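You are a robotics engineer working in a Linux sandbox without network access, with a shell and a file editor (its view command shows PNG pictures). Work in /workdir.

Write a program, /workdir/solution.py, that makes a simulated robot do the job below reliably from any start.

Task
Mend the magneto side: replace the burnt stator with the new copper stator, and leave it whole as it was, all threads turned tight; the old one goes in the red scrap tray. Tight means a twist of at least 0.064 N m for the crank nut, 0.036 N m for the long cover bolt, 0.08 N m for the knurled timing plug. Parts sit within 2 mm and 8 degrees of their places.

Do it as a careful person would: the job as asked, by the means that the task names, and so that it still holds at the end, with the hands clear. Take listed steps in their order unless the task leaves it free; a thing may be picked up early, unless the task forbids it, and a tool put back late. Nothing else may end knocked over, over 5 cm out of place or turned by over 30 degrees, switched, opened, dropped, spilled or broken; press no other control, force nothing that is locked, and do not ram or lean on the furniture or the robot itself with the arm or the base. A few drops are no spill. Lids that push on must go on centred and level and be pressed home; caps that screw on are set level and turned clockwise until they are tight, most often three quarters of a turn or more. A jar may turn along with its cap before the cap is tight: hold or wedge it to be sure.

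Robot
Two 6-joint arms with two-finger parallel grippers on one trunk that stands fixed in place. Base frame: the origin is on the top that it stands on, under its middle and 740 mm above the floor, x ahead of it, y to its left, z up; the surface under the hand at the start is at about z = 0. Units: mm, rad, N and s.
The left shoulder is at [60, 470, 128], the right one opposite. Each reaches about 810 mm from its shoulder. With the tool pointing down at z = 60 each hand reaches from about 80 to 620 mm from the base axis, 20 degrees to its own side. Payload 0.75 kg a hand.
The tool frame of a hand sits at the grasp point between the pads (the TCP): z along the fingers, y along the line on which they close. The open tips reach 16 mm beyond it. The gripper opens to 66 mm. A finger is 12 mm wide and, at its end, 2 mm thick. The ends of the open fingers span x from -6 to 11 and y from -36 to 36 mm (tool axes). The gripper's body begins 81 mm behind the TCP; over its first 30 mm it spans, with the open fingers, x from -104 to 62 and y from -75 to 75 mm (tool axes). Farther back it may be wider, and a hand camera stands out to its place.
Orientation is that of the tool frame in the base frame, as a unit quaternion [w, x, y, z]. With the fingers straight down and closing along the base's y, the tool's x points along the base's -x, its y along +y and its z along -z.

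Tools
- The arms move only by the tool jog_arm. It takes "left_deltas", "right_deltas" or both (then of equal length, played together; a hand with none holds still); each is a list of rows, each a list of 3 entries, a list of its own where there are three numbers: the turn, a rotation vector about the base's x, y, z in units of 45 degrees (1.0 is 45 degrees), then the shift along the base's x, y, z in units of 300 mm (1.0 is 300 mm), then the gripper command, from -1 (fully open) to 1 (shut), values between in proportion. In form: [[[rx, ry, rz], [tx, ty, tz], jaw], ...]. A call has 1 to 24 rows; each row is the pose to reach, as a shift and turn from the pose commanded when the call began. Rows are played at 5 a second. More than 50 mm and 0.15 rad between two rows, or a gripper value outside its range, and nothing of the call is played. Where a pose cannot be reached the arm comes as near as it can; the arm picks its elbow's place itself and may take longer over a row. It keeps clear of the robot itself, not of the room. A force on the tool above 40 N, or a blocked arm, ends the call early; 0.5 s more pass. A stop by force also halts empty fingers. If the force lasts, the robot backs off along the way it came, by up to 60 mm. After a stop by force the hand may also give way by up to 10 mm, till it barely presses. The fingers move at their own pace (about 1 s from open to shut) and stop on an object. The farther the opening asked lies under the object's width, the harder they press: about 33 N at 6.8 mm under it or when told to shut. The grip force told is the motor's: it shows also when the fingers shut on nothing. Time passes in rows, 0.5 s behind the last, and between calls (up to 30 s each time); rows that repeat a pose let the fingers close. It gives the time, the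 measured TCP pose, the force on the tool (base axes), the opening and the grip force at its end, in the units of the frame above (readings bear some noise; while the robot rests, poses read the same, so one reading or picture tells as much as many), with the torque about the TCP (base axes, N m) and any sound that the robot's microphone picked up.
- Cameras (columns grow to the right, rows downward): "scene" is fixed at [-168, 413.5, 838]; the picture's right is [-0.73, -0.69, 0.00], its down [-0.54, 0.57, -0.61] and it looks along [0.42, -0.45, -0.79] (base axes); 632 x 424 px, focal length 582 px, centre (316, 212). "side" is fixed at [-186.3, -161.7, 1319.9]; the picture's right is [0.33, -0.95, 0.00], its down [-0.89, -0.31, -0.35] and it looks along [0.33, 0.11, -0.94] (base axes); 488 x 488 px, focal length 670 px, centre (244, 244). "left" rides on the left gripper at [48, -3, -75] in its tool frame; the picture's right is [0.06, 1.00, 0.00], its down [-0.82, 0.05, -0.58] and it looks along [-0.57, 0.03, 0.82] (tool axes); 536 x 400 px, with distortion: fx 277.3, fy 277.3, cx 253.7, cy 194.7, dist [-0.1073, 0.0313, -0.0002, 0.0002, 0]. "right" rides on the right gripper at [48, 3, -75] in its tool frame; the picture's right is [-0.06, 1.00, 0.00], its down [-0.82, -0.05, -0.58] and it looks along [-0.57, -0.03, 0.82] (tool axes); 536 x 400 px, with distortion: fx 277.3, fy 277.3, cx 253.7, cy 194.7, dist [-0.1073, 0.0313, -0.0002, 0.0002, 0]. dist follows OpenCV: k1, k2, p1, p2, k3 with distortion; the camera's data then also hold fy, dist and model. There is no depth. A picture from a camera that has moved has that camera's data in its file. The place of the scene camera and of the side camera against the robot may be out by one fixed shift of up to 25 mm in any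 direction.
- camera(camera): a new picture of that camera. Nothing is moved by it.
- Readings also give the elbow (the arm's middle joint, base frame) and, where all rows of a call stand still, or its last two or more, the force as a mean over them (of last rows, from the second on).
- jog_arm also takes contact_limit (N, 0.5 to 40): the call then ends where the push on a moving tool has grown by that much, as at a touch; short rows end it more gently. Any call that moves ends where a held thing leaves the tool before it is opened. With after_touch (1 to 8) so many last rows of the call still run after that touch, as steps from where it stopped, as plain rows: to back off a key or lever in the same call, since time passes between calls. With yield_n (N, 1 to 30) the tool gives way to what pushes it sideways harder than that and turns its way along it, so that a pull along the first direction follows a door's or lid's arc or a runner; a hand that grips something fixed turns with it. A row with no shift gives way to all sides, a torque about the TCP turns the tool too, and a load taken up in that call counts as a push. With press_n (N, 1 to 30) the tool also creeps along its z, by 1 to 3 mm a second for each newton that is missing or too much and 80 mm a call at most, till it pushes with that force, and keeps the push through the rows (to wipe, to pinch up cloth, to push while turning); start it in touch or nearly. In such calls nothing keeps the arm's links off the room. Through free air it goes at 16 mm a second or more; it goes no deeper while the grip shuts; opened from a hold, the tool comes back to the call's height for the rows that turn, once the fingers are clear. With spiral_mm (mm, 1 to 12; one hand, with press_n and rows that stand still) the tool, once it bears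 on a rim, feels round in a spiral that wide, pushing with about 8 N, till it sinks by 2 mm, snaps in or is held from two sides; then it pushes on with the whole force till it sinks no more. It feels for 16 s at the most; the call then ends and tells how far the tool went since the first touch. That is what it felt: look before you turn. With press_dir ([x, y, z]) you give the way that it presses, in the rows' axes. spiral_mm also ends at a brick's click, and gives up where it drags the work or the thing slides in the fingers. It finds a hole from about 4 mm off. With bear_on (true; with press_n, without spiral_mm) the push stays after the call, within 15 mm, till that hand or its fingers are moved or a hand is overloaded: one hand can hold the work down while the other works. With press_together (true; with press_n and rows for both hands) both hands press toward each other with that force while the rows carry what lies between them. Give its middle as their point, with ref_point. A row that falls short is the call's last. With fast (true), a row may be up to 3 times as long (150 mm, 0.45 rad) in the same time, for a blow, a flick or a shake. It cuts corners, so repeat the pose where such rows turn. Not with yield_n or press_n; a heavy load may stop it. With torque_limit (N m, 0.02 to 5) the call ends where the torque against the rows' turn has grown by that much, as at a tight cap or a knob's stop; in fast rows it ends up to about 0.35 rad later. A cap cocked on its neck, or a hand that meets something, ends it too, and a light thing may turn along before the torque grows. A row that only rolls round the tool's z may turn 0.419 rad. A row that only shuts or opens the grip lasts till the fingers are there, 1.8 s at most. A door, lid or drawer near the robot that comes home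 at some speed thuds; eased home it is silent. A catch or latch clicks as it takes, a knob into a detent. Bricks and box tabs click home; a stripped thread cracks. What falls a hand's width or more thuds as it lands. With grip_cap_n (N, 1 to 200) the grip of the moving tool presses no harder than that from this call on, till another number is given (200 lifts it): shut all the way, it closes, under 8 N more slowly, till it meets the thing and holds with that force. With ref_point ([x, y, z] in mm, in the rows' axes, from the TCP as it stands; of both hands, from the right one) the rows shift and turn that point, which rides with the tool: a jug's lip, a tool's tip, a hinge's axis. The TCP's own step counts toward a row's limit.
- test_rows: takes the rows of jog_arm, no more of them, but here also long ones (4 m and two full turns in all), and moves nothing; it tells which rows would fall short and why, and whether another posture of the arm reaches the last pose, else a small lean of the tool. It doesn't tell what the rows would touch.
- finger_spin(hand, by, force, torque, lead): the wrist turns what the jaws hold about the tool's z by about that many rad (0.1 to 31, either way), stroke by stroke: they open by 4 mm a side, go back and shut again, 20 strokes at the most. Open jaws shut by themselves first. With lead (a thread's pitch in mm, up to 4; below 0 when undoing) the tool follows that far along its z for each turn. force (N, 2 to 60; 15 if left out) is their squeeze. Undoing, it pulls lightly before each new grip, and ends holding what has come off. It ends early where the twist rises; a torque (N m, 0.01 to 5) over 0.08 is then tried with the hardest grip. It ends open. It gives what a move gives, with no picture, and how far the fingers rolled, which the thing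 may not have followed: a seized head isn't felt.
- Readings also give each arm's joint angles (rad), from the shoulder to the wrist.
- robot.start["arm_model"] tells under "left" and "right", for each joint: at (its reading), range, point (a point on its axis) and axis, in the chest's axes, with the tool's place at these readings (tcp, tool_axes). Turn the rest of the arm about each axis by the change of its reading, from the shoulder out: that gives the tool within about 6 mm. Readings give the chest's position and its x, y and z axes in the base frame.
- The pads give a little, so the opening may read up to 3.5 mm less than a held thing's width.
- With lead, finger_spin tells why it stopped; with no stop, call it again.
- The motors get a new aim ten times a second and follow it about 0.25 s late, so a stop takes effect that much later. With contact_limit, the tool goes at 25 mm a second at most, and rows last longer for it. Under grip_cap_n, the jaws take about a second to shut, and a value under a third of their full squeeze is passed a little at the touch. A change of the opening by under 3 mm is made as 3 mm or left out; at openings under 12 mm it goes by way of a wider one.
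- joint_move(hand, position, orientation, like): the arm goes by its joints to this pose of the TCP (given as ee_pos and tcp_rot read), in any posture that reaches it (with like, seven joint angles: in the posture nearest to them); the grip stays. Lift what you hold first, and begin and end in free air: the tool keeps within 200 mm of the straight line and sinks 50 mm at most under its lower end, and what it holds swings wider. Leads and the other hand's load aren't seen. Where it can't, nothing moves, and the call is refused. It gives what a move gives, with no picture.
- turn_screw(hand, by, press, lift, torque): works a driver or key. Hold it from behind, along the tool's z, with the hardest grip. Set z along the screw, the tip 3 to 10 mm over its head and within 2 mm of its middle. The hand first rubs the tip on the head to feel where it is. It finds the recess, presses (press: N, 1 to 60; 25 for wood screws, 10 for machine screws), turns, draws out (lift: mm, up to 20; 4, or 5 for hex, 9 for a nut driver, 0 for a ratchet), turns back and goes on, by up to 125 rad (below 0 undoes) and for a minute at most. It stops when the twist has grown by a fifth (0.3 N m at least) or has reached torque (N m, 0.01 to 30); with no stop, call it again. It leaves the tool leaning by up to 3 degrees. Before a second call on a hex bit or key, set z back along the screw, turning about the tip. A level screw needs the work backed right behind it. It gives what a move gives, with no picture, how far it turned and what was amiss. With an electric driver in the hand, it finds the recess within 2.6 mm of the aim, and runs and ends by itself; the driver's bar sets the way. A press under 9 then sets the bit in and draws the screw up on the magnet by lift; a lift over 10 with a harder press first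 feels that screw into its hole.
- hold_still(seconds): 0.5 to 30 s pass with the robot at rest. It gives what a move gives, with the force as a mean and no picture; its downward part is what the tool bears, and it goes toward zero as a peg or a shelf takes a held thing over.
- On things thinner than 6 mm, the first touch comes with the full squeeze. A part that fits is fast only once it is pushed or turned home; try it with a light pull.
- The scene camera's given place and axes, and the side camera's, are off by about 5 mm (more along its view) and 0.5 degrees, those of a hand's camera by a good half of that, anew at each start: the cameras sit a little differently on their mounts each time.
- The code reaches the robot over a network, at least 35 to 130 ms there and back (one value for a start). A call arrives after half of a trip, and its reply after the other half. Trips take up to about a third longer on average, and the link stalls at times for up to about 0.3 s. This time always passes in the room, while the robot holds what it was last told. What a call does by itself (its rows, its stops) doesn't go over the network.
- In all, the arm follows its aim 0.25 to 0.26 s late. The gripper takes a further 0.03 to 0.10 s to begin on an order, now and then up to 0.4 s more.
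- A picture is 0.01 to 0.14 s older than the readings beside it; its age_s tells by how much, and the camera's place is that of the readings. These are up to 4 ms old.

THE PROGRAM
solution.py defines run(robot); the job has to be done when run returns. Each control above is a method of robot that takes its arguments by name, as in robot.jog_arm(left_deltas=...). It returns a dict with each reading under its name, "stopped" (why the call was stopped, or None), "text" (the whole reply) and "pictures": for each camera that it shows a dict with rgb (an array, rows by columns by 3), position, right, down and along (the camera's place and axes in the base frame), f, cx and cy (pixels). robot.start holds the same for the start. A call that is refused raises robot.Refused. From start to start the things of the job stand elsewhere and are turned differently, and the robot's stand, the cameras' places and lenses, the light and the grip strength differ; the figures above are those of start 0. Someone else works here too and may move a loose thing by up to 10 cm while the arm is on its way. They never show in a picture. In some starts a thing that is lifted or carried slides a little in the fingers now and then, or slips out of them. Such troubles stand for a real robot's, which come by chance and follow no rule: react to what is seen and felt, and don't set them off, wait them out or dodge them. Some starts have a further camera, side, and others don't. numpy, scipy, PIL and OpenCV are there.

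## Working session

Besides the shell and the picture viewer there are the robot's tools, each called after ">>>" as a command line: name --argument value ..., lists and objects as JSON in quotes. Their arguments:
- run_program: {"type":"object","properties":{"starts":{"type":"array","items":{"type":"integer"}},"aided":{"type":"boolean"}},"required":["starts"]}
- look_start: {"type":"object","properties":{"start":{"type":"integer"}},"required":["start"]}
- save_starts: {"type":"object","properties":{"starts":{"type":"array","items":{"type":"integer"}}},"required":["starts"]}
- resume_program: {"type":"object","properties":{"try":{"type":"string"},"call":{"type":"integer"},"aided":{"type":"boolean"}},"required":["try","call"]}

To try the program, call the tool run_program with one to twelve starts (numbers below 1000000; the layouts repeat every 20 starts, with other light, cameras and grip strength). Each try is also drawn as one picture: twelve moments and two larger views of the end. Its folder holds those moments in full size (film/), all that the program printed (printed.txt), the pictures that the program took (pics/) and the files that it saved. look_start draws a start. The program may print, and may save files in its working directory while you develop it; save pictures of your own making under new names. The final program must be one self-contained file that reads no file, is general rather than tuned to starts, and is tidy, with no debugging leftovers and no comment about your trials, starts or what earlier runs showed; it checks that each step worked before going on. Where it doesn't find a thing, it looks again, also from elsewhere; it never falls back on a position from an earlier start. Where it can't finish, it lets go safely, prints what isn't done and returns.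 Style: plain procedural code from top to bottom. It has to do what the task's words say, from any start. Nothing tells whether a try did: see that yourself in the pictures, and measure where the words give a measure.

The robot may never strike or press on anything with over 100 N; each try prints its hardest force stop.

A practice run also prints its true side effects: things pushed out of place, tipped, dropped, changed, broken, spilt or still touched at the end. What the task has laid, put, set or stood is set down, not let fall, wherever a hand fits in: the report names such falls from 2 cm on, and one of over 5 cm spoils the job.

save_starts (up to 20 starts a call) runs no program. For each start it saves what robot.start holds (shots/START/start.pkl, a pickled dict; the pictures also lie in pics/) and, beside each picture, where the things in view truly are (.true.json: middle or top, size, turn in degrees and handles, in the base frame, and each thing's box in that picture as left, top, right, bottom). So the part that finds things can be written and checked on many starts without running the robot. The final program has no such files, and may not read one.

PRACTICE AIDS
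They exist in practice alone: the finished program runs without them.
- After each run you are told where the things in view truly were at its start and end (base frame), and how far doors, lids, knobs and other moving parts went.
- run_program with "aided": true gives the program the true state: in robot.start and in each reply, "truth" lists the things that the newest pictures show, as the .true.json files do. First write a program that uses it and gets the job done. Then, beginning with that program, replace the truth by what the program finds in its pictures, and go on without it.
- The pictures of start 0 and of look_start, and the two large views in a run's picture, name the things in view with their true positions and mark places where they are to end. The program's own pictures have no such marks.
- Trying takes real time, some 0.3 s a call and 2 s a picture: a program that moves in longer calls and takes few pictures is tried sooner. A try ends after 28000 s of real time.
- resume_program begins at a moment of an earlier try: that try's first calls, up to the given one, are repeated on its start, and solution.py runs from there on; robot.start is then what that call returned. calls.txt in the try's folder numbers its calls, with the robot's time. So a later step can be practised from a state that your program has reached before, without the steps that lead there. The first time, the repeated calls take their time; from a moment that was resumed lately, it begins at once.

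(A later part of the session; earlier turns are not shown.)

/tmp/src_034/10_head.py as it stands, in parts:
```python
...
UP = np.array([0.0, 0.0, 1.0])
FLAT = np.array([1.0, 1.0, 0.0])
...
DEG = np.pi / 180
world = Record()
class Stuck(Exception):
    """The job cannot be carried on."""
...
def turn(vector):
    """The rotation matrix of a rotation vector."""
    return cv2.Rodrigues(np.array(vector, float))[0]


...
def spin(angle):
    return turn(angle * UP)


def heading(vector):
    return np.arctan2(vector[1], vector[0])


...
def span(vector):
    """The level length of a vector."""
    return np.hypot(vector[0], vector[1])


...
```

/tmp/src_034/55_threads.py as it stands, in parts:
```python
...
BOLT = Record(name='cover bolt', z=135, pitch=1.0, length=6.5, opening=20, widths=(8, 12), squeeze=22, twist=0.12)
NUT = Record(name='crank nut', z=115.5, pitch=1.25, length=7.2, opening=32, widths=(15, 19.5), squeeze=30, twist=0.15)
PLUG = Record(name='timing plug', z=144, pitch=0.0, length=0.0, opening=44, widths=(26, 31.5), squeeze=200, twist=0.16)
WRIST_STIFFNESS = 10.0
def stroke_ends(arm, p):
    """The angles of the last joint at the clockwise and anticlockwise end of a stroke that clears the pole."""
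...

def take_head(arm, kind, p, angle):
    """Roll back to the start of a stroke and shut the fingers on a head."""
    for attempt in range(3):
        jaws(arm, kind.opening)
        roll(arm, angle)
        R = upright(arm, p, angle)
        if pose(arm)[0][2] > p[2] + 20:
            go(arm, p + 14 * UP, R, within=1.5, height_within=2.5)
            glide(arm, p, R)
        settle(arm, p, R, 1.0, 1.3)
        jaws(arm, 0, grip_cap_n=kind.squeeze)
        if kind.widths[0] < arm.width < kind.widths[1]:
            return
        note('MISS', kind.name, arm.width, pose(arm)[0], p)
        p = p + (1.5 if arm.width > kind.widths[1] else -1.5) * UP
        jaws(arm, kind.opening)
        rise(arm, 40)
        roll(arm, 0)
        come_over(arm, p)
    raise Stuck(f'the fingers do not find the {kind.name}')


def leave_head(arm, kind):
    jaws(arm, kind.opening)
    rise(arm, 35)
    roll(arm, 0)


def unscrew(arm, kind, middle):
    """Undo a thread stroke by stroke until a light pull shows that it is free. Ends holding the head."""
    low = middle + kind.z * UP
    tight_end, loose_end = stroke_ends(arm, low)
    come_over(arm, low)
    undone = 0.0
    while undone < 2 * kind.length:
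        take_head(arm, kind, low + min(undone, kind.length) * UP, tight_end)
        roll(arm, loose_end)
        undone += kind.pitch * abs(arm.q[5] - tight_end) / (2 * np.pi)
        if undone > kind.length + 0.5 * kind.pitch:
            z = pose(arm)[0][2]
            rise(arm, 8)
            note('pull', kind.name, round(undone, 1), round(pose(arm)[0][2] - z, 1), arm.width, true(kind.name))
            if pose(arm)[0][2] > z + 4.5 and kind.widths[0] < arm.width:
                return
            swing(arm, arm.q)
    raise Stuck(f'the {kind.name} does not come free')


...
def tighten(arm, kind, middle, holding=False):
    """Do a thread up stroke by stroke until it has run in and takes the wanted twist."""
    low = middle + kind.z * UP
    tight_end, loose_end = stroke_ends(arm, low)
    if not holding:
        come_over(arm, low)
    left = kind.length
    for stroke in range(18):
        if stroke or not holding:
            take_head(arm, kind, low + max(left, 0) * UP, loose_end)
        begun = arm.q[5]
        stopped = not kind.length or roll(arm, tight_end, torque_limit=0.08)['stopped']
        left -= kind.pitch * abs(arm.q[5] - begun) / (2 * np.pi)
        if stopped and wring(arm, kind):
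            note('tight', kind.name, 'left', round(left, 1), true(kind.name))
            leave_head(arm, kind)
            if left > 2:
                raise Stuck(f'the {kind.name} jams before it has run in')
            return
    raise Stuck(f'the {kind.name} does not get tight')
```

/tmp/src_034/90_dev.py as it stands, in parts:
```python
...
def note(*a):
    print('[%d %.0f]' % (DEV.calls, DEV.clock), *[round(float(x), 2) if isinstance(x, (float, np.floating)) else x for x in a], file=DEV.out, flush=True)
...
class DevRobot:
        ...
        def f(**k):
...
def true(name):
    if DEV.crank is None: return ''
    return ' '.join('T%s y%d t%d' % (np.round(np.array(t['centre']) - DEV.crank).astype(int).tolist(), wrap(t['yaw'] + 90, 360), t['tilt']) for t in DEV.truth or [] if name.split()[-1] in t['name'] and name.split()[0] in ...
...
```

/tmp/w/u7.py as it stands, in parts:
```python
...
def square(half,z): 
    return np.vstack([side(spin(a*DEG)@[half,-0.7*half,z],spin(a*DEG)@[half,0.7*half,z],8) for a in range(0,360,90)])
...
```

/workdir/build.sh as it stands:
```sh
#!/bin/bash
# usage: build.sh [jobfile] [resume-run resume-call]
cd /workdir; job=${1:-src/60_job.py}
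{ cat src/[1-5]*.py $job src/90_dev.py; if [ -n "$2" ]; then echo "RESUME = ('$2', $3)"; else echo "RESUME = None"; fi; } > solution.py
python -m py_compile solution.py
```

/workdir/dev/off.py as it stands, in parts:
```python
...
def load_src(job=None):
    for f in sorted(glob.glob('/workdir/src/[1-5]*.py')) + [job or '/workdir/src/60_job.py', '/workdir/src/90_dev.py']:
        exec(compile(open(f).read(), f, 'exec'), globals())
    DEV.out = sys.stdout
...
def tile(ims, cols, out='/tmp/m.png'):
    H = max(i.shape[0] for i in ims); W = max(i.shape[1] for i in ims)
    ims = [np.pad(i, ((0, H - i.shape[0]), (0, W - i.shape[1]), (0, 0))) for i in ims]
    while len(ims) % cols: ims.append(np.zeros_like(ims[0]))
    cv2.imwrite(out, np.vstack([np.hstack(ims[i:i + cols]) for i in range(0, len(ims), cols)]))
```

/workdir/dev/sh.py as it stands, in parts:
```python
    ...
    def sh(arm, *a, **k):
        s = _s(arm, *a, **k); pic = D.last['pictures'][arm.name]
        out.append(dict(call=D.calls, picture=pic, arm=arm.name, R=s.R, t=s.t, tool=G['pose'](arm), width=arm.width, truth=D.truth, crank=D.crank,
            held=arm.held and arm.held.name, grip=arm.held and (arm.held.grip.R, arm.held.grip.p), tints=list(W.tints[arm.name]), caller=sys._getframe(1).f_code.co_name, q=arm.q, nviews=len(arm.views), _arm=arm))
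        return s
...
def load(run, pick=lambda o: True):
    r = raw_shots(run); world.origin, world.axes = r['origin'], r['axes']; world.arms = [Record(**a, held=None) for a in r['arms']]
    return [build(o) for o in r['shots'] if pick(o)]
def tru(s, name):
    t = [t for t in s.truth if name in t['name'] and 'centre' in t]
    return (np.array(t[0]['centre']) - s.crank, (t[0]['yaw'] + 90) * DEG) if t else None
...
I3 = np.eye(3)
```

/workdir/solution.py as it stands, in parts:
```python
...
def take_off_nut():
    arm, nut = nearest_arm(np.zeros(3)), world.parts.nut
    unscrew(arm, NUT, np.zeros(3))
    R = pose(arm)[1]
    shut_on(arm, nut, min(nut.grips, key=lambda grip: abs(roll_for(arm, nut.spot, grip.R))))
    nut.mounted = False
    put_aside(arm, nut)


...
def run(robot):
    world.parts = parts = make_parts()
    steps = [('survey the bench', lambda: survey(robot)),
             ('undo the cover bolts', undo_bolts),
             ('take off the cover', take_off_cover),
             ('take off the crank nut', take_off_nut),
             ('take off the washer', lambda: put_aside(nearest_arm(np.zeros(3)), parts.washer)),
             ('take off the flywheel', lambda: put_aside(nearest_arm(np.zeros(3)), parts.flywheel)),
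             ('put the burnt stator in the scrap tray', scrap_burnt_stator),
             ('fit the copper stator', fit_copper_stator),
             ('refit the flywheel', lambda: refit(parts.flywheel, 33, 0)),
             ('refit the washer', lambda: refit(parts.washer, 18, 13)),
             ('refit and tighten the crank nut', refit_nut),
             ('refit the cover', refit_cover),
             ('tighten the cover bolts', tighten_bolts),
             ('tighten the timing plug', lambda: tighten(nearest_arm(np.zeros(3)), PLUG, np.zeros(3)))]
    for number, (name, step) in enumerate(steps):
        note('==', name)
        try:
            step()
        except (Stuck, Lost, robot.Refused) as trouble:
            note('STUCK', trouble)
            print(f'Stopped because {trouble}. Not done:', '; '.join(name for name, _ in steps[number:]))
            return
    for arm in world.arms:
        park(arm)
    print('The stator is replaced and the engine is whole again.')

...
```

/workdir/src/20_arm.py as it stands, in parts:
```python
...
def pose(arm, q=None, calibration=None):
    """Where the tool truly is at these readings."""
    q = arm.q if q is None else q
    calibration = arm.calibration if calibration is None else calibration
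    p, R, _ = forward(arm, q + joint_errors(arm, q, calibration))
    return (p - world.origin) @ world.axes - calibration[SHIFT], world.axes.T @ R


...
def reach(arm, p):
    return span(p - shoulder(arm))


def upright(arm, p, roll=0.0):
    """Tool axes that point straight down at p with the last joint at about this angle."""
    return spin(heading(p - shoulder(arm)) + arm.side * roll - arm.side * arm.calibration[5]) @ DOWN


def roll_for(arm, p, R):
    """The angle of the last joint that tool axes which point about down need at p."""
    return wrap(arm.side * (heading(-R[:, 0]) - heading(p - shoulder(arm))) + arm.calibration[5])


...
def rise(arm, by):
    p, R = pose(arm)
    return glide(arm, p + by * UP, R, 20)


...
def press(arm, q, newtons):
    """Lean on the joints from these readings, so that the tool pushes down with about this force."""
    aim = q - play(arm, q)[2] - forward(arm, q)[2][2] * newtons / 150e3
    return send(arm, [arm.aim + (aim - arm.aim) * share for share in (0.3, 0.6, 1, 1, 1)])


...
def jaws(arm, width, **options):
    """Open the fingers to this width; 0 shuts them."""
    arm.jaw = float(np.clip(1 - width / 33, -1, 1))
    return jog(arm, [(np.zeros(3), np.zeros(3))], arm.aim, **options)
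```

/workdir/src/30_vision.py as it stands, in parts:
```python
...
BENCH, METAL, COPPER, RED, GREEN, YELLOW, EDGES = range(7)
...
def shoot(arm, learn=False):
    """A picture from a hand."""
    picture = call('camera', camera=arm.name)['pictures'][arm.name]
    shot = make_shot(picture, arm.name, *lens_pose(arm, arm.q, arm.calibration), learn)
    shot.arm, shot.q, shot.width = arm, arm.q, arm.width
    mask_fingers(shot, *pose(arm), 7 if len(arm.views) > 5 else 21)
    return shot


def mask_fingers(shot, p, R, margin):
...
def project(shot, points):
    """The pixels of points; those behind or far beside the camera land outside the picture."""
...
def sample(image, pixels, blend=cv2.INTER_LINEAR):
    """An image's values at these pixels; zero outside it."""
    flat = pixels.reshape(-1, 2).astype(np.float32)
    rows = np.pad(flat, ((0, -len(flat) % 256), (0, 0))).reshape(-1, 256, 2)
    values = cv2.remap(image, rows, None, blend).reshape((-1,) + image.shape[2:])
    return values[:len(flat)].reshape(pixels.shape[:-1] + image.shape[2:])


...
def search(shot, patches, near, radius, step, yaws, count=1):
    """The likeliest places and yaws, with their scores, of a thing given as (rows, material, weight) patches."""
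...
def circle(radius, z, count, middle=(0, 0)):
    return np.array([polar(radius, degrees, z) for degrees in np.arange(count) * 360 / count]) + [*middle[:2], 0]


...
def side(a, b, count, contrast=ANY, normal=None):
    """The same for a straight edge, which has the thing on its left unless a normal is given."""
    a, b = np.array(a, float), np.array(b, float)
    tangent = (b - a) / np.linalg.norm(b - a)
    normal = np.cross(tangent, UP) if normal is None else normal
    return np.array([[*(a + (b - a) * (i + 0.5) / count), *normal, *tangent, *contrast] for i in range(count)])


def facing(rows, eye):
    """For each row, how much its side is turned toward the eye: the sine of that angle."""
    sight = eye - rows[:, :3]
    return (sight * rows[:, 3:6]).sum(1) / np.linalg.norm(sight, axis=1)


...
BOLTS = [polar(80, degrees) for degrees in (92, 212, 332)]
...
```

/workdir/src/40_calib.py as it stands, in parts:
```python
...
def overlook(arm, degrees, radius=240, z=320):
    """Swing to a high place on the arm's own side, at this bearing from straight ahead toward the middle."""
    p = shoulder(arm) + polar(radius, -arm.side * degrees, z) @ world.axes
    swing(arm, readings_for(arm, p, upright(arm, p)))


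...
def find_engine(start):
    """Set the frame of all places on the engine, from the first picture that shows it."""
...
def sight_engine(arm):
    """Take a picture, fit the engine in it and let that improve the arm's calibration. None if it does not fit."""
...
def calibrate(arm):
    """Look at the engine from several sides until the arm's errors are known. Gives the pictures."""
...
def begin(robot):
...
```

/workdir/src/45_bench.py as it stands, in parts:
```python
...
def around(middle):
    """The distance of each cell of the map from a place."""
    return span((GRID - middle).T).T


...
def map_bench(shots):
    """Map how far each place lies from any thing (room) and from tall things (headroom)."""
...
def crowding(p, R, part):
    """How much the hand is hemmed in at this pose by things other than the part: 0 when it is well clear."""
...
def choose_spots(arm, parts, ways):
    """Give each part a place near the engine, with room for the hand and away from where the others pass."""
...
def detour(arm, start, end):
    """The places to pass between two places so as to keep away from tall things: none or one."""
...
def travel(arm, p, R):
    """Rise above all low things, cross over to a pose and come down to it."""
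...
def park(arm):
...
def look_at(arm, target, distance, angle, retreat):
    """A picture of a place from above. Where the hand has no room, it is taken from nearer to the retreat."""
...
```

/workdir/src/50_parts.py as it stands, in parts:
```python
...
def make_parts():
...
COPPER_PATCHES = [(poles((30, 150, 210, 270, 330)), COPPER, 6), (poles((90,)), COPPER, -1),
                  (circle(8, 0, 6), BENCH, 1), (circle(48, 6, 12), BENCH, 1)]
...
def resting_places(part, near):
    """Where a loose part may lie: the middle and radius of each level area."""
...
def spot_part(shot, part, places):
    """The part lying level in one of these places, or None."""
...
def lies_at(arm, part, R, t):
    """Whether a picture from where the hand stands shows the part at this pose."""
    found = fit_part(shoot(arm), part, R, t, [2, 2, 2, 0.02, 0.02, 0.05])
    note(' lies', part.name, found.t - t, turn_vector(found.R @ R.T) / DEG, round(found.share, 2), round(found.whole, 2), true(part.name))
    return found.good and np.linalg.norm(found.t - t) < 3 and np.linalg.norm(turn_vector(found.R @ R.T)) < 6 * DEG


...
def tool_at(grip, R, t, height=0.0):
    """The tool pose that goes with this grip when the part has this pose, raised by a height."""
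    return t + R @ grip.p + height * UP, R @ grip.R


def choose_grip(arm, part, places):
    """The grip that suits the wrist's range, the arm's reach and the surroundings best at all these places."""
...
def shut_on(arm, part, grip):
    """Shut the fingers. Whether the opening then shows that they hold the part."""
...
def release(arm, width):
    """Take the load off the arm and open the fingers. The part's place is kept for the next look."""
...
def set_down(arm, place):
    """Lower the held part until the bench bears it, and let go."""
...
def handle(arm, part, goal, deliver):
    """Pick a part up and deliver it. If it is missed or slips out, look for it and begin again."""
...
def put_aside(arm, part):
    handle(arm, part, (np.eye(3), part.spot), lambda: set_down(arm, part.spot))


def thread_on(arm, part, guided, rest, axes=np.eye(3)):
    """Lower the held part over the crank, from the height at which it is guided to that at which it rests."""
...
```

View /tmp/m.png

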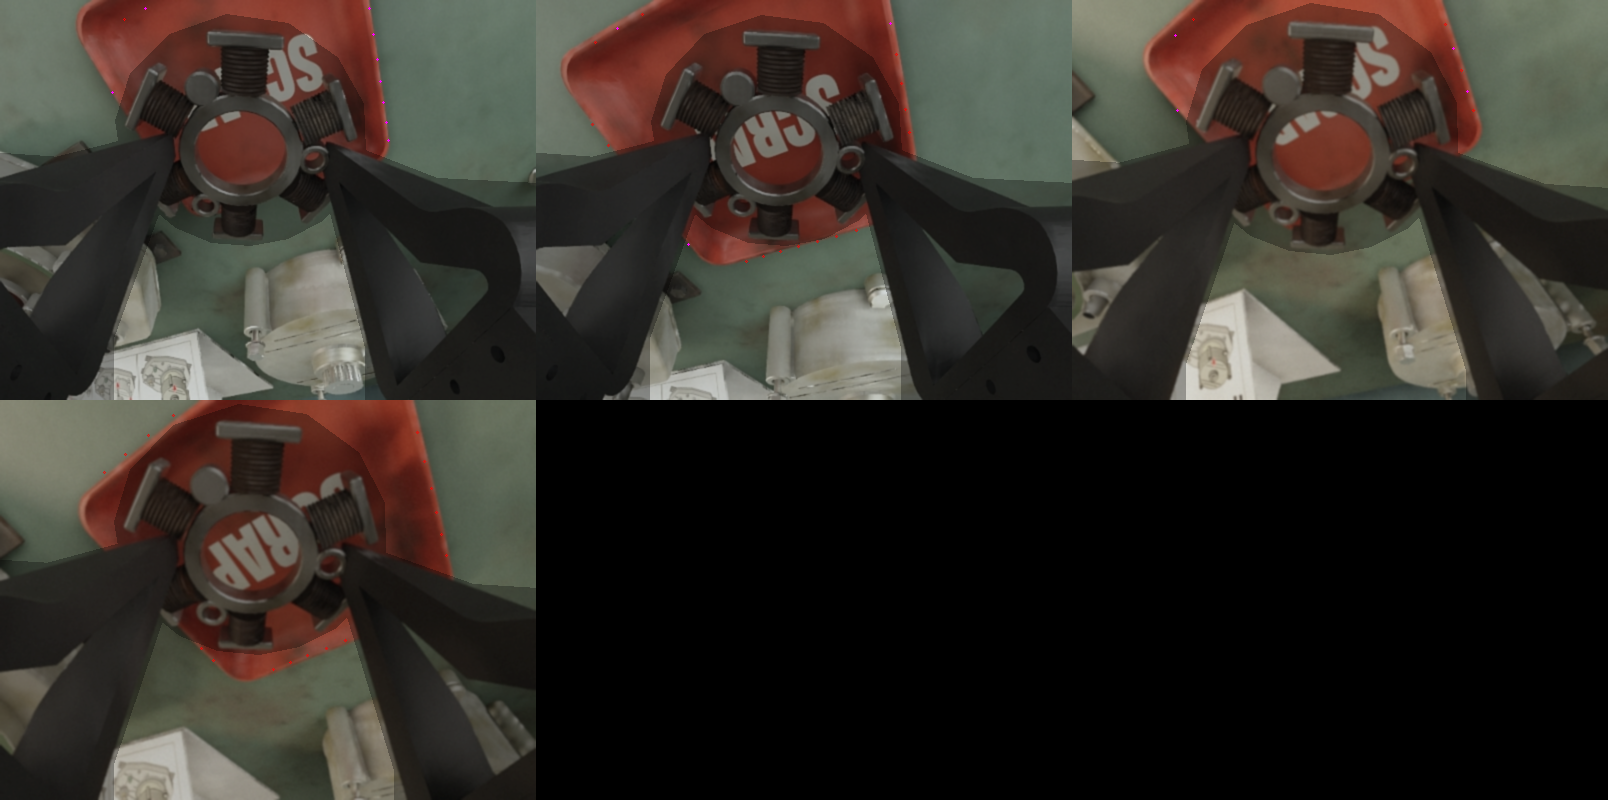

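```bash
cd /workdir; python - <<'EOF'
p='src/55_threads.py'; s=open(p).read()
s=s.replace("z=144, pitch=0.0","z=145, pitch=0.0")
s=s.replace("def take_head(arm, kind, p, angle):","def take_head(arm, kind, p, angle, squeeze):").replace("grip_cap_n=kind.squeeze","grip_cap_n=squeeze")
s=s.replace("* UP, tight_end)","* UP, tight_end, 200)").replace("* UP, loose_end)","* UP, loose_end, kind.squeeze)")
s=s.rstrip()+"\n\n\n"
open(p,'w').write(s)
p='src/30_vision.py'; s=open(p).read()
s=s.replace('''    mask_fingers(shot, *pose(arm), 7 if len(arm.views) > 5 else 21)
''','''    mask_fingers(shot, *pose(arm), 7 if len(arm.views) > 5 else 21)
''')
s=s.replace('''def facing(rows, eye):''','''def square(half, z):
    """The same for the middle parts of the sides of a level square."""
    return np.vstack([side(R @ [half, -0.7 * half, z], R @ [half, 0.7 * half, z], 8)
                      for R in (spin(degrees * DEG) for degrees in range(0, 360, 90))])


def facing(rows, eye):''')
open(p,'w').write(s)
EOF
cat > src/60_job.py <<'EOF'
# ---------------------------------------------------------------- the job

TRAY_PATCHES = [(square(50, 8), RED, 1), (square(50, 8), BENCH, -1), (square(72, 20), RED, -1),
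                (square(72, 20), BENCH, 1), (square(62, 22), EDGES, 1)]


def nearest_arm(place):
    return min(world.arms, key=lambda arm: reach(arm, place))


def spot_tray(shot, near, radius, step):
    """The likeliest place of the scrap tray in a picture, leaving out what a held stator hides."""
    if shot.arm.held:
        cv2.fillConvexPoly(shot.clear, np.int32(project(shot, circle(44, -8, 16) + pose(shot.arm)[0])), 0)
    return search(shot, TRAY_PATCHES, near * FLAT, radius, step, np.arange(0, 90, 5) * DEG)[0]


def survey(robot):
    """Calibrate the arms, map the bench, find the tray and the new stator and choose places for the parts."""
    begin(robot)
    find_engine(robot.start)
    for arm in world.arms:
        overlook(arm, 0)
    shots, parts = [], world.parts
    for arm in world.arms:
        shots += calibrate(arm)
        for degrees in (70, 35, -30, 0):
            overlook(arm, degrees)
            shots.append(shoot(arm, True))
        arm.parked = True
    map_bench(shots)
    tray = max((spot_tray(shot, shot.t, 280, 4) for shot in shots), key=lambda guess: guess.score)
    yaws = np.arange(0, 360, 10) * DEG
    copper = max((search(shot, COPPER_PATCHES, shot.t * FLAT, 280, 4, yaws)[0] for shot in shots),
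                 key=lambda guess: guess.score)
    note('tray', tray.t, tray.score, 'copper', copper.t, copper.score, true('red tray'), true('copper'))
    if tray.score < 0.4 or copper.score < 0.25:
        raise Stuck('the scrap tray or the copper stator was not found')
    world.tray = parts.burnt.spot = tray.t
    parts.copper.t = parts.copper.spot = copper.t
    parts.copper.placed = True
    world.room = np.minimum(world.room, around(tray.t) - 75)
    empty = np.where(around(copper.t) < 90, np.minimum(world.from_engine, world.headroom), world.room)
    world.room = np.minimum(world.room, around(copper.t) - 45)
    choose_spots(nearest_arm(CRANK), [parts.washer, parts.nut, parts.flywheel, parts.cover], [tray.t, copper.t])
    world.room = np.float32(empty)


def bolts_in_turn():
    """The bolts, with those first that the other arm than the one for the crank has to turn."""
    return sorted(BOLTS, key=lambda bolt: nearest_arm(bolt) is nearest_arm(CRANK))


def undo_bolts():
    """The loose bolts stay in their sleeves in the cover."""
    for bolt in bolts_in_turn():
        arm = nearest_arm(bolt)
        unscrew(arm, BOLT, bolt)
        rise(arm, -7)
        leave_head(arm, BOLT)


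def take_off_cover():
    put_aside(nearest_arm(CRANK), world.parts.cover)
    world.outline = open_engine_outline


def take_off_nut():
    arm, nut = nearest_arm(CRANK), world.parts.nut
    unscrew(arm, NUT, CRANK)
    shut_on(arm, nut, min(nut.grips, key=lambda grip: abs(roll_for(arm, nut.spot, grip.R))))
    nut.mounted, nut.grip = False, choose_grip(arm, nut, [(np.eye(3), nut.spot)])
    put_aside(arm, nut)


def scrap_burnt_stator():
    arm, stator = nearest_arm(world.tray), world.parts.burnt

    def deliver():
        for height in (50, 32):
            travel(arm, *tool_at(stator.grip, np.eye(3), world.tray, height))
            tray = spot_tray(shoot(arm), world.tray, 130, 2)
            for angle in (0, 2, -2):
                if tray.score < 0.2:
                    tray = spot_tray(look_at(arm, world.tray, 330, angle, CRANK), world.tray, 200, 4)
            note('tray', tray.t, tray.score, true('red tray'))
            if tray.score < 0.2:
                raise Stuck('the scrap tray is gone')
            world.tray = stator.spot = tray.t
        set_down(arm, world.tray + 4 * UP)
        if not lies_at(arm, stator, stator.R, stator.t):
            note('DOUBT')

    handle(arm, stator, (np.eye(3), world.tray), deliver)


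def fit_copper_stator():
    stator = world.parts.copper
    arm = nearest_arm(stator.t)

    def deliver():
        world.snapped = False
        thread_on(arm, stator, 19, 1)
        q = arm.q
        for newtons in (8, 12, 15, 18, 21, 24):
            if not world.snapped:
                reply = press(arm, q, newtons)
                note(' press', newtons, pose(arm)[0], reply[arm.name + '_force'], true('copper'))
        if not world.snapped:
            raise Stuck('the copper stator does not snap home')
        let_go_in_place(arm, stator)

    grip = choose_grip(arm, stator, [(np.eye(3), stator.seat)])
    jaws(arm, 66)
    travel(arm, *tool_at(grip, np.eye(3), stator.seat, 55))
    sight_engine(arm)
    handle(arm, stator, (np.eye(3), stator.seat), deliver)


def let_go_in_place(arm, part):
    release(arm, part.opening)
    rise(arm, 45)
    jaws(arm, 66)
    if not lies_at(arm, part, np.eye(3), part.seat):
        note('DOUBT')


def refit(part, guided, rest):
    arm = nearest_arm(CRANK)

    def deliver():
        thread_on(arm, part, guided, rest)
        let_go_in_place(arm, part)

    handle(arm, part, (np.eye(3), part.seat), deliver)


def refit_nut():
    arm, nut = nearest_arm(CRANK), world.parts.nut

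    def deliver():
        axes = upright(arm, CRANK, stroke_ends(arm, CRANK)[1]) @ nut.grip.R.T
        thread_on(arm, nut, 16, NUT.length, spin(heading(axes[:, 0])))
        arm.held = None

    handle(arm, nut, (np.eye(3), nut.seat), deliver)
    tighten(arm, NUT, CRANK, True)


def refit_cover():
    refit(world.parts.cover, 17, 0)
    world.outline = closed_engine_outline


def tighten_bolts():
    for bolt in bolts_in_turn()[::-1]:
        tighten(nearest_arm(bolt), BOLT, bolt)


def stand_clear():
    """Set down what is still held, open the fingers and take both hands away."""
    for arm in world.arms:
        if arm.held and span(pose(arm)[0]) > 20:
            set_down(arm, arm.held.spot)
        release(arm, max(arm.width, 40))
        if pose(arm)[0][2] < 180:
            rise(arm, 40)
        park(arm)


def run(robot):
    world.parts = parts = make_parts()
    steps = [('survey the bench', lambda: survey(robot)),
             ('undo the cover bolts', undo_bolts),
             ('take off the cover', take_off_cover),
             ('take off the crank nut', take_off_nut),
             ('take off the washer', lambda: put_aside(nearest_arm(CRANK), parts.washer)),
             ('take off the flywheel', lambda: put_aside(nearest_arm(CRANK), parts.flywheel)),
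             ('put the burnt stator in the scrap tray', scrap_burnt_stator),
             ('fit the copper stator', fit_copper_stator),
             ('refit the flywheel', lambda: refit(parts.flywheel, 33, 0)),
             ('refit the washer', lambda: refit(parts.washer, 18, 13)),
             ('refit and tighten the crank nut', refit_nut),
             ('refit the cover', refit_cover),
             ('tighten the timing plug', lambda: tighten(nearest_arm(CRANK), PLUG, CRANK)),
             ('tighten the cover bolts', tighten_bolts)]
    steps[-2:] = steps[:-3:-1]
    done = 0
    try:
        for name, step in steps:
            note('==', name)
            step()
            done += 1
        print('The stator is replaced and the engine is whole again.')
    except (Stuck, Lost, robot.Refused) as trouble:
        note('STUCK', trouble)
        print(f'Stopped because {trouble}. Not done:', '; '.join(name for name, _ in steps[done:]))
    try:
        if done:
            stand_clear()
    except (Stuck, Lost, robot.Refused) as trouble:
        print(f'The hands are not clear, because {trouble}.')
EOF
python - <<'EOF'
p='/workdir/src/60_job.py'; s=open(p).read()
s=s.replace("""             ('tighten the timing plug', lambda: tighten(nearest_arm(CRANK), PLUG, CRANK)),
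             ('tighten the cover bolts', tighten_bolts)]
    steps[-2:] = steps[:-3:-1]
""","""             ('tighten the cover bolts', tighten_bolts),
             ('tighten the timing plug', lambda: tighten(nearest_arm(CRANK), PLUG, CRANK))]
""").replace("""    shut_on(arm, nut, min(nut.grips, key=lambda grip: abs(roll_for(arm, nut.spot, grip.R))))
    nut.mounted, nut.grip = False, choose_grip(arm, nut, [(np.eye(3), nut.spot)])
""","""    shut_on(arm, nut, choose_grip(arm, nut, [(np.eye(3), nut.spot)]))
    nut.mounted = False
""").replace("in bolts_in_turn()[::-1]:","in bolts_in_turn():")
open(p,'w').write(s)
EOF
cat > /tmp/w/u8.py <<'EOF'
exec(open('/workdir/dev/sh.py').read())
ims=[]
for r in ('034_start16','034_start2','034_start3'):
    S=load(r); shots=[s for s in S if s.survey]; world.parts=parts=make_parts(); t0=time.time()
    map_bench(shots)
    tray = max((spot_tray(shot, shot.t, 280, 4) for shot in shots), key=lambda guess: guess.score)
    copper = max((search(shot, COPPER_PATCHES, shot.t * FLAT, 280, 4, np.arange(0,360,10)*DEG)[0] for shot in shots), key=lambda guess: guess.score)
    print(tray.t,tray.score,copper.t,copper.score); world.tray=tray.t
    world.room = np.minimum(world.room, np.minimum(around(copper.t) - 45, around(tray.t) - 75)).astype(np.float32)
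    P=[parts.washer, parts.nut, parts.flywheel, parts.cover]; arm=nearest_arm(CRANK)
    im=np.dstack([(world.room<1)*200,(world.headroom<1)*200,np.clip(world.headroom,0,135)]).astype(np.uint8)
    choose_spots(arm,P,[tray.t,copper.t])
    for p in P:
        cv2.circle(im,tuple((p.spot[1::-1]/5+150).astype(int).tolist()),p.radius//5,(255,255,255),1)
        pts=np.array([np.zeros(3)]+detour(arm,np.zeros(3),p.spot)+[p.spot]); cv2.polylines(im,[np.int32(pts[:,1::-1]/5+150)],False,(0,255,255),1)
        arm.q=S[0].q; g=choose_grip(arm,p,[(I3,p.spot),(I3,p.seat)]); print('  ',p.name,crowding(*tool_at(g,I3,p.spot),p),crowding(*tool_at(g,I3,p.seat),p),roll_for(arm,*tool_at(g,I3,p.spot)))
    ims.append(cv2.resize(im[70:250][::-1,::-1],None,fx=2,fy=2))
    print(time.time()-t0)
    for name,tn in (('cover','magneto cover'),('flywheel','flywheel'),('copper','copper'),('burnt','burnt'),('nut','nut'),('washer','washer')):
        n=0
        for s in S:
            w=tru(s,tn); part=getattr(parts,name)
            if s.caller!='look_at' or w is None or w[0][2]>40 or sample(s.clear,project(s,circle(part.radius,0,16)+w[0])).mean()<0.9 or n>0 or np.linalg.norm(s.t-w[0])>400: continue
            n+=1; t0=time.time(); f=spot_part(s,part,resting_places(part,w[0])); print('>>',name,s.call,f and (f.t,round(heading(f.R[:,0])/DEG)),w[0],round(w[1]/DEG),round(time.time()-t0,1))
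tile(ims,2)
EOF
timeout 550 python /tmp/w/u8.py 2>&1 | cut -c1-150
```

```text
[-33.27 208.26   0.  ] 0.83031845 [-181.93 -295.76    0.  ] 0.73975873
[0 0] spot washer [ 90. 140.   0.] 16.0
[0 0] spot nut [-155.   80.    0.] 17.94
[0 0] spot flywheel [195. 175.   0.] 19.92
[0 0] spot cover [200. 355.   0.] 15.07
   washer 0.0 0.07502072981318501 -0.27871616214979333
   nut 0.0 0.34929284334441285 0.4266507380582314
   flywheel 0.0 0.5 0.5409787456154156
   cover 0.0 0.0 -0.3924698743194974
1.9358031749725342
[0 0]  guess cover 0.79 [176.97 188.57   0.4 ] -0.3 0.94 0.94 True 0.0
[0 0]  guess cover 0.49 [-17.64 181.51  -0.4 ] 174.8 0.4 0.35 False 0.0
[0 0]  guess cover 0.42 [166.35 182.58   0.53] 0.0 0.43 0.44 False 0.0
[0 0]  guess cover 0.46 [-16.64 171.71   4.  ] 84.9 0.38 0.33 False 0.0
[0 0]  guess cover 0.34 [-40.53 186.05   5.72] 174.0 0.35 0.29 False 0.0
[0 0]  guess cover 0.32 [-13.14 202.58   3.15] 174.1 0.31 0.26 False 0.0
>> cover 600 (array([176.97, 188.57,   0.4 ]), 0) [176. 198.  34.] 0 2.5
[0 0]  guess flywheel 0.82 [-209.98   92.7    -0.22] 0.6 0.9 0.9 True 0.0
[0 0]  guess flywheel 0.37 [-249.9   -82.39    0.63] -53.4 0.17 0.17 False 0.0
>> flywheel 503 (array([-209.98,   92.7 ,   -0.22]), 1) [-210.   93.   19.] 1 1.0
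[0 0]  guess copper stator 0.71 [-181.8  -295.02   -0.74] -112.1 0.76 0.76 True 1.0
[0 0]  guess copper stator 0.34 [-27.23 206.71   2.62] 0.7 0.69 0.69 False 0.0
>> copper 442 (array([-181.8 , -295.02,   -0.74]), -112) [-184. -293.    8.] 248 0.7
[0 0]  guess nut 0.93 [108.73 377.91  -0.19] -1.1 0.94 0.94 True 0.0
[0 0]  guess nut 0.54 [181.54 382.08   0.55] 39.9 0.71 0.71 False 0.0
>> nut 557 (array([108.73, 377.91,  -0.19]), -1) [108. 378.   6.] 180 0.2
[0 0]  guess washer 0.82 [182.7  383.26  -1.13] -0.2 1.0 1.0 True 0.0
[0 0]  guess washer 0.35 [189.85 230.81  -0.25] 0.0 0.23 0.23 False 0.0
>> washer 554 (array([182.7 , 383.26,  -1.13]), 0) [183. 383.   2.] -9 0.1
[ 30.1  219.28   0.  ] 0.97965246 [ -88.61 -237.84    0.  ] 0.7908994
[0 0] spot washer [-135.  130.    0.] 16.0
[0 0] spot nut [-110.  205.    0.] 16.06
[0 0] spot flywheel [195. 205.   0.] 16.97
[0 0] spot cover [290. 360.   0.] 15.0
   washer 0.0 0.07502072981318471 0.16299373951663965
   nut 0.0 0.34929284334441285 0.3209931126279941
   flywheel 0.0 0.5 0.5724550032964646
   cover 0.0 0.0 -0.6269493016842476
2.038820505142212
[0 0]  guess flywheel 0.75 [-166.54  149.58   -1.48] 0.3 0.87 0.87 True 0.0
[0 0]  guess flywheel 0.32 [-201.14  -26.33    0.21] -40.3 0.12 0.13 False 0.0
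>> flywheel 476 (array([-166.54,  149.58,   -1.48]), 0) [-166.  149.   19.] 0 1.1
[0 0]  guess copper stator 0.67 [ -89.17 -235.85   -0.34] 159.7 0.73 0.73 True 0.88
[0 0]  guess copper stator 0.31 [ 21.46 213.91   3.43] 173.5 0.58 0.58 False 0.0
>> copper 436 (array([ -89.17, -235.85,   -0.34]), 160) [ -88. -236.    8.] 160 1.0
[0 0]  guess nut 0.83 [141.23 397.77   0.45] 0.2 0.95 0.95 True 0.0
[0 0]  guess nut 0.45 [210.23 431.11  -0.11] 13.9 0.58 0.58 False 0.0
>> nut 526 (array([141.23, 397.77,   0.45]), 0) [141. 399.   6.] 180 0.2
[0 0]  guess washer 0.79 [211.84 433.35   0.12] 0.0 1.0 1.0 True 0.0
[0 0]  guess washer 0.46 [187.06 276.8   -0.05] -0.0 0.12 0.12 False 0.0
>> washer 523 (array([211.84, 433.35,   0.12]), 0) [211. 434.   2.] -10 0.1
[ 28.47 210.07   0.  ] 0.87665135 [-134.69 -178.6     0.  ] 0.654309
[0 0] spot washer [-155.  -75.    0.] 15.0
[0 0] spot nut [ 110. -210.    0.] 16.97
[0 0] spot flywheel [ -20. -260.    0.] 14.92
[0 0] spot cover [ 200. -330.    0.] 20.0
   washer 0.0 0.07502072981318501 -0.057614928652037545
   nut 0.0 0.34929284334441285 -0.3917095844627605
   flywheel 0.0 0.5 -0.21991888317786135
   cover 0.0 0.0 -0.524469875549137
1.9281842708587646
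[0 0]  guess flywheel 0.61 [  80.54 -529.77   -0.83] 34.7 0.89 0.89 True 0.0
>> flywheel 355 (array([  80.54, -529.77,   -0.83]), 35) [  77. -531.   19.] 35 0.7
[0 0]  guess copper stator 0.7 [-133.04 -179.28   -0.08] 87.0 0.81 0.81 True 0.83
[0 0]  guess copper stator 0.33 [ 36.61 201.28   3.79] 175.3 0.71 0.71 False 0.0
>> copper 423 (array([-133.04, -179.28,   -0.08]), 87) [-133. -179.    8.] 87 0.9
[0 0]  guess washer 0.75 [ 202.21 -534.07   -0.52] 10.7 1.0 1.0 True 0.0
[0 0]  guess washer 0.69 [  63.81 -410.03   -0.21] 0.0 0.32 0.32 False 0.0
[0 0]  guess washer 0.53 [  92.03 -534.94    0.62] 0.0 0.29 0.29 False 0.0
>> washer 355 (array([ 202.21, -534.07,   -0.52]), 11) [ 198. -535.    2.] 8 0.1
```

View /tmp/m.png

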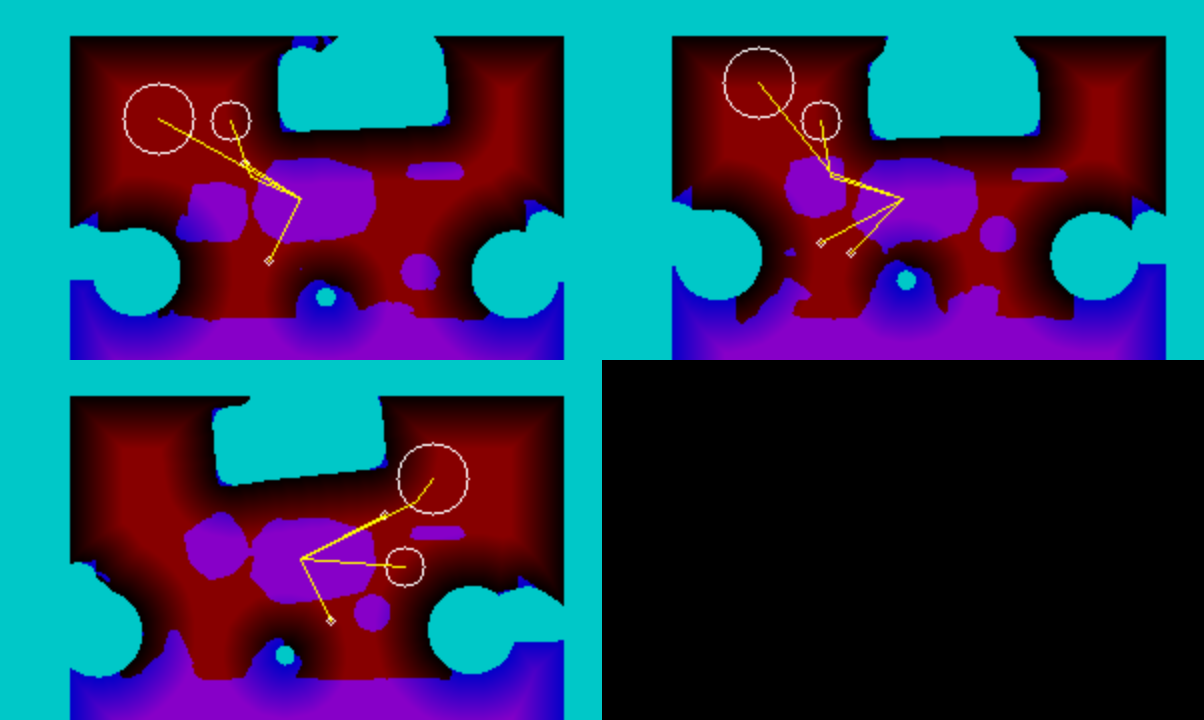

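```bash
cd /workdir; ./build.sh
```

```text
(no output)
```

>>> run_program --starts '[100,101,104,106,107,111]' --aided true

```text
start 100: the program ran to its end; ended at 1541 s after 914 calls; force stops 0; side effects: none; picture: runs/035_start100/film.png
truly, at the start (base frame, mm): small sprocket middle [270.0, -72.0, 69.0], turned -90.0 degrees; domed magneto cover middle [244.0, 69.0, 94.0], turned -90.0 degrees; neutral switch middle [200.0, -65.0, 64.0], turned -90.0 degrees; copper stator middle [178.0, -263.0, 8.0], turned -18.0 degrees; sprocket collar middle [270.0, -72.0, 81.0], turned -90.0 degrees; long cover bolt middle [316.0, 23.0, 88.0], turned -90.0 degrees; long cover bolt middle [242.0, 140.0, 88.0], turned -90.0 degrees; long cover bolt middle [177.0, 18.0, 88.0], turned -90.0 degrees; knurled timing plug middle [245.0, 60.0, 130.0], turned -90.0 degrees; mag scrap top [314.0, 249.0, 4.0], turned -108.0 degrees; red scrap tray middle [314.0, 249.0, 11.0], turned -108.0 degrees; leaflet middle [530.0, -85.0, 133.0], turned -80.0 degrees
truly, at the end (base frame, mm): small sprocket middle [270.0, -72.0, 69.0], turned -90.0 degrees; domed magneto cover middle [244.0, 68.0, 94.0], turned -90.0 degrees; neutral switch middle [200.0, -65.0, 64.0], turned -90.0 degrees; copper stator middle [245.0, 60.0, 66.0], turned -90.0 degrees; sprocket collar middle [270.0, -72.0, 81.0], turned -90.0 degrees; long cover bolt middle [316.0, 23.0, 88.0], turned 74.0 degrees; long cover bolt middle [242.0, 140.0, 88.0], turned 81.0 degrees; long cover bolt middle [177.0, 18.0, 88.0], turned 67.0 degrees; knurled timing plug middle [245.0, 59.0, 130.0], turned -90.0 degrees; burnt stator middle [327.0, 239.0, 12.0], turned -90.0 degrees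; mag scrap top [314.0, 249.0, 4.0], turned -108.0 degrees; red scrap tray middle [314.0, 249.0, 11.0], turned -108.0 degrees
Stopped because the fingers do not find the cover bolt. Not done: tighten the cover bolts; tighten the timing plug

start 101: the program ran to its end; ended at 1428 s after 932 calls; force stops 0; side effects: none; picture: runs/035_start101/film.png
truly, at the start (base frame, mm): small sprocket middle [270.0, -72.0, 69.0], turned -90.0 degrees; domed magneto cover middle [244.0, 69.0, 94.0], turned -90.0 degrees; neutral switch middle [200.0, -65.0, 64.0], turned -90.0 degrees; copper stator middle [101.0, -218.0, 8.0], turned -178.0 degrees; sprocket collar middle [270.0, -72.0, 81.0], turned -90.0 degrees; long cover bolt middle [316.0, 22.0, 88.0], turned -90.0 degrees; long cover bolt middle [242.0, 140.0, 88.0], turned -90.0 degrees; long cover bolt middle [177.0, 18.0, 88.0], turned -90.0 degrees; knurled timing plug middle [245.0, 60.0, 130.0], turned -90.0 degrees; mag scrap top [315.0, 306.0, 4.0], turned -82.0 degrees; leaflet middle [475.0, -77.0, 133.0], turned -83.0 degrees; red scrap tray middle [315.0, 306.0, 11.0], turned -82.0 degrees
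truly, at the end (base frame, mm): small sprocket middle [270.0, -72.0, 69.0], turned -90.0 degrees; domed magneto cover middle [244.0, 68.0, 94.0], turned -90.0 degrees; neutral switch middle [200.0, -65.0, 64.0], turned -90.0 degrees; copper stator middle [245.0, 60.0, 66.0], turned -90.0 degrees; sprocket collar middle [270.0, -72.0, 81.0], turned -90.0 degrees; long cover bolt middle [316.0, 22.0, 88.0], turned 51.0 degrees; long cover bolt middle [242.0, 140.0, 88.0], turned 83.0 degrees; long cover bolt middle [177.0, 18.0, 88.0], turned 47.0 degrees; knurled timing plug middle [245.0, 59.0, 130.0], turned -90.0 degrees; mag scrap top [315.0, 306.0, 4.0], turned -82.0 degrees; red scrap tray middle [315.0, 306.0, 11.0], turned -82.0 degrees
The stator is replaced and the engine is whole again.

start 104: the program ran to its end; ended at 1475 s after 921 calls; force stops 0; side effects: none; picture: runs/035_start104/film.png
truly, at the start (base frame, mm): small sprocket middle [220.0, -72.0, 69.0], turned -90.0 degrees; domed magneto cover middle [194.0, 69.0, 94.0], turned -90.0 degrees; neutral switch middle [150.0, -65.0, 64.0], turned -90.0 degrees; copper stator middle [178.0, -201.0, 8.0], turned 177.0 degrees; sprocket collar middle [220.0, -72.0, 81.0], turned -90.0 degrees; long cover bolt middle [266.0, 22.0, 88.0], turned -90.0 degrees; long cover bolt middle [192.0, 140.0, 88.0], turned -90.0 degrees; long cover bolt middle [127.0, 18.0, 88.0], turned -90.0 degrees; knurled timing plug middle [195.0, 60.0, 130.0], turned -90.0 degrees; mag scrap top [188.0, 295.0, 4.0], turned -95.0 degrees; leaflet middle [489.0, 122.0, 133.0], turned -86.0 degrees; red scrap tray middle [188.0, 295.0, 11.0], turned -95.0 degrees
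truly, at the end (base frame, mm): small sprocket middle [220.0, -72.0, 69.0], turned -90.0 degrees; domed magneto cover middle [195.0, 68.0, 94.0], turned -90.0 degrees; neutral switch middle [150.0, -65.0, 64.0], turned -90.0 degrees; copper stator middle [195.0, 60.0, 66.0], turned -90.0 degrees; sprocket collar middle [220.0, -72.0, 81.0], turned -90.0 degrees; long cover bolt middle [266.0, 22.0, 88.0], turned -157.0 degrees; long cover bolt middle [192.0, 140.0, 88.0], turned 72.0 degrees; long cover bolt middle [127.0, 18.0, 88.0], turned -123.0 degrees; knurled timing plug middle [195.0, 60.0, 130.0], turned -90.0 degrees; burnt stator middle [195.0, 292.0, 12.0], turned -89.0 degrees; mag scrap top [188.0, 295.0, 4.0], turned -95.0 degrees; red scrap tray middle [188.0, 295.0, 11.0], turned -95.0 degrees
The stator is replaced and the engine is whole again.

start 106: the program ran to its end; ended at 1526 s after 956 calls; force stops 0; side effects: none; picture: runs/035_start106/film.png
truly, at the start (base frame, mm): small sprocket middle [270.0, -172.0, 69.0], turned -90.0 degrees; domed magneto cover middle [244.0, -31.0, 94.0], turned -90.0 degrees; neutral switch middle [200.0, -165.0, 64.0], turned -90.0 degrees; copper stator middle [34.0, -192.0, 8.0], turned -62.0 degrees; sprocket collar middle [270.0, -172.0, 81.0], turned -90.0 degrees; long cover bolt middle [316.0, -78.0, 88.0], turned -90.0 degrees; long cover bolt middle [242.0, 40.0, 88.0], turned -90.0 degrees; long cover bolt middle [177.0, -82.0, 88.0], turned -90.0 degrees; knurled timing plug middle [245.0, -40.0, 130.0], turned -90.0 degrees; mag scrap top [177.0, 214.0, 4.0], turned -87.0 degrees; leaflet middle [492.0, -195.0, 133.0], turned -93.0 degrees; red scrap tray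 middle [177.0, 214.0, 11.0], turned -87.0 degrees
truly, at the end (base frame, mm): small sprocket middle [270.0, -172.0, 69.0], turned -90.0 degrees; domed magneto cover middle [244.0, -31.0, 94.0], turned -90.0 degrees; neutral switch middle [200.0, -165.0, 64.0], turned -90.0 degrees; copper stator middle [245.0, -40.0, 66.0], turned -90.0 degrees; sprocket collar middle [270.0, -172.0, 81.0], turned -90.0 degrees; long cover bolt middle [316.0, -78.0, 88.0], turned 174.0 degrees; long cover bolt middle [242.0, 40.0, 88.0], turned 85.0 degrees; long cover bolt middle [177.0, -82.0, 88.0], turned -78.0 degrees; knurled timing plug middle [245.0, -39.0, 130.0], turned -90.0 degrees; burnt stator middle [178.0, 213.0, 12.0], turned -90.0 degrees; mag scrap top [177.0, 214.0, 4.0], turned -87.0 degrees; leaflet middle [492.0, -195.0, 133.0], turned -93.0 degrees; red scrap tray middle [177.0, 214.0, 11.0], turned -87.0 degrees
The stator is replaced and the engine is whole again.

start 107: the program ran to its end; ended at 1495 s after 906 calls; force stops 1, the hardest at 46 N; side effects: none; picture: runs/035_start107/film.png
truly, at the start (base frame, mm): small sprocket middle [220.0, -172.0, 69.0], turned -90.0 degrees; domed magneto cover middle [194.0, -31.0, 94.0], turned -90.0 degrees; neutral switch middle [150.0, -165.0, 64.0], turned -90.0 degrees; copper stator middle [25.0, -202.0, 8.0], turned -13.0 degrees; sprocket collar middle [220.0, -172.0, 81.0], turned -90.0 degrees; long cover bolt middle [266.0, -78.0, 88.0], turned -90.0 degrees; long cover bolt middle [192.0, 40.0, 88.0], turned -90.0 degrees; long cover bolt middle [127.0, -82.0, 88.0], turned -90.0 degrees; knurled timing plug middle [195.0, -40.0, 130.0], turned -90.0 degrees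; mag scrap top [225.0, 133.0, 4.0], turned -171.0 degrees; leaflet middle [494.0, -103.0, 133.0], turned -91.0 degrees; red scrap tray middle [225.0, 133.0, 11.0], turned -171.0 degrees
truly, at the end (base frame, mm): small sprocket middle [220.0, -172.0, 69.0], turned -90.0 degrees; domed magneto cover middle [194.0, -31.0, 94.0], turned -90.0 degrees; neutral switch middle [150.0, -165.0, 64.0], turned -90.0 degrees; copper stator middle [195.0, -40.0, 66.0], turned -90.0 degrees; sprocket collar middle [220.0, -172.0, 81.0], turned -90.0 degrees; long cover bolt middle [266.0, -78.0, 88.0], turned 108.0 degrees; long cover bolt middle [192.0, 40.0, 88.0], turned -1.0 degrees; long cover bolt middle [127.0, -82.0, 88.0], turned 124.0 degrees; knurled timing plug middle [195.0, -39.0, 130.0], turned -90.0 degrees; burnt stator middle [222.0, 132.0, 12.0], turned -90.0 degrees; mag scrap top [225.0, 133.0, 4.0], turned -171.0 degrees
The stator is replaced and the engine is whole again.

start 111: the program ran to its end; ended at 60 s after 48 calls; force stops 0; side effects: none; picture: runs/035_start111/film.png
truly, at the start (base frame, mm): small sprocket middle [220.0, -122.0, 69.0], turned -90.0 degrees; domed magneto cover middle [194.0, 19.0, 94.0], turned -90.0 degrees; neutral switch middle [150.0, -115.0, 64.0], turned -90.0 degrees; copper stator middle [113.0, -267.0, 8.0], turned -42.0 degrees; sprocket collar middle [220.0, -122.0, 81.0], turned -90.0 degrees; long cover bolt middle [266.0, -27.0, 88.0], turned -90.0 degrees; long cover bolt middle [192.0, 90.0, 88.0], turned -90.0 degrees; long cover bolt middle [127.0, -32.0, 88.0], turned -90.0 degrees; knurled timing plug middle [195.0, 10.0, 130.0], turned -90.0 degrees; mag scrap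 top [115.0, 236.0, 4.0], turned -104.0 degrees; leaflet middle [449.0, 65.0, 133.0], turned -86.0 degrees; red scrap tray middle [115.0, 236.0, 11.0], turned -104.0 degrees
truly, at the end (base frame, mm): small sprocket middle [220.0, -122.0, 69.0], turned -90.0 degrees; domed magneto cover middle [194.0, 19.0, 94.0], turned -90.0 degrees; neutral switch middle [150.0, -115.0, 64.0], turned -90.0 degrees; copper stator middle [113.0, -267.0, 8.0], turned -42.0 degrees; sprocket collar middle [220.0, -122.0, 81.0], turned -90.0 degrees; long cover bolt middle [266.0, -27.0, 88.0], turned -90.0 degrees; long cover bolt middle [192.0, 90.0, 88.0], turned -90.0 degrees; long cover bolt middle [127.0, -32.0, 88.0], turned -90.0 degrees; knurled timing plug middle [195.0, 10.0, 130.0], turned -90.0 degrees; mag scrap top [115.0, 236.0, 4.0], turned -104.0 degrees; red scrap tray middle [115.0, 236.0, 11.0], turned -104.0 degrees
Stopped because there is no room on the bench for the cover. Not done: survey the bench; undo the cover bolts; take off the cover; take off the crank nut; take off the washer; take off the flywheel; put the burnt stator in the scrap tray; fit the copper stator; refit the flywheel; refit the washer; refit and tighten the crank nut; refit the cover; tighten the cover bolts; tighten the timing plug
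```

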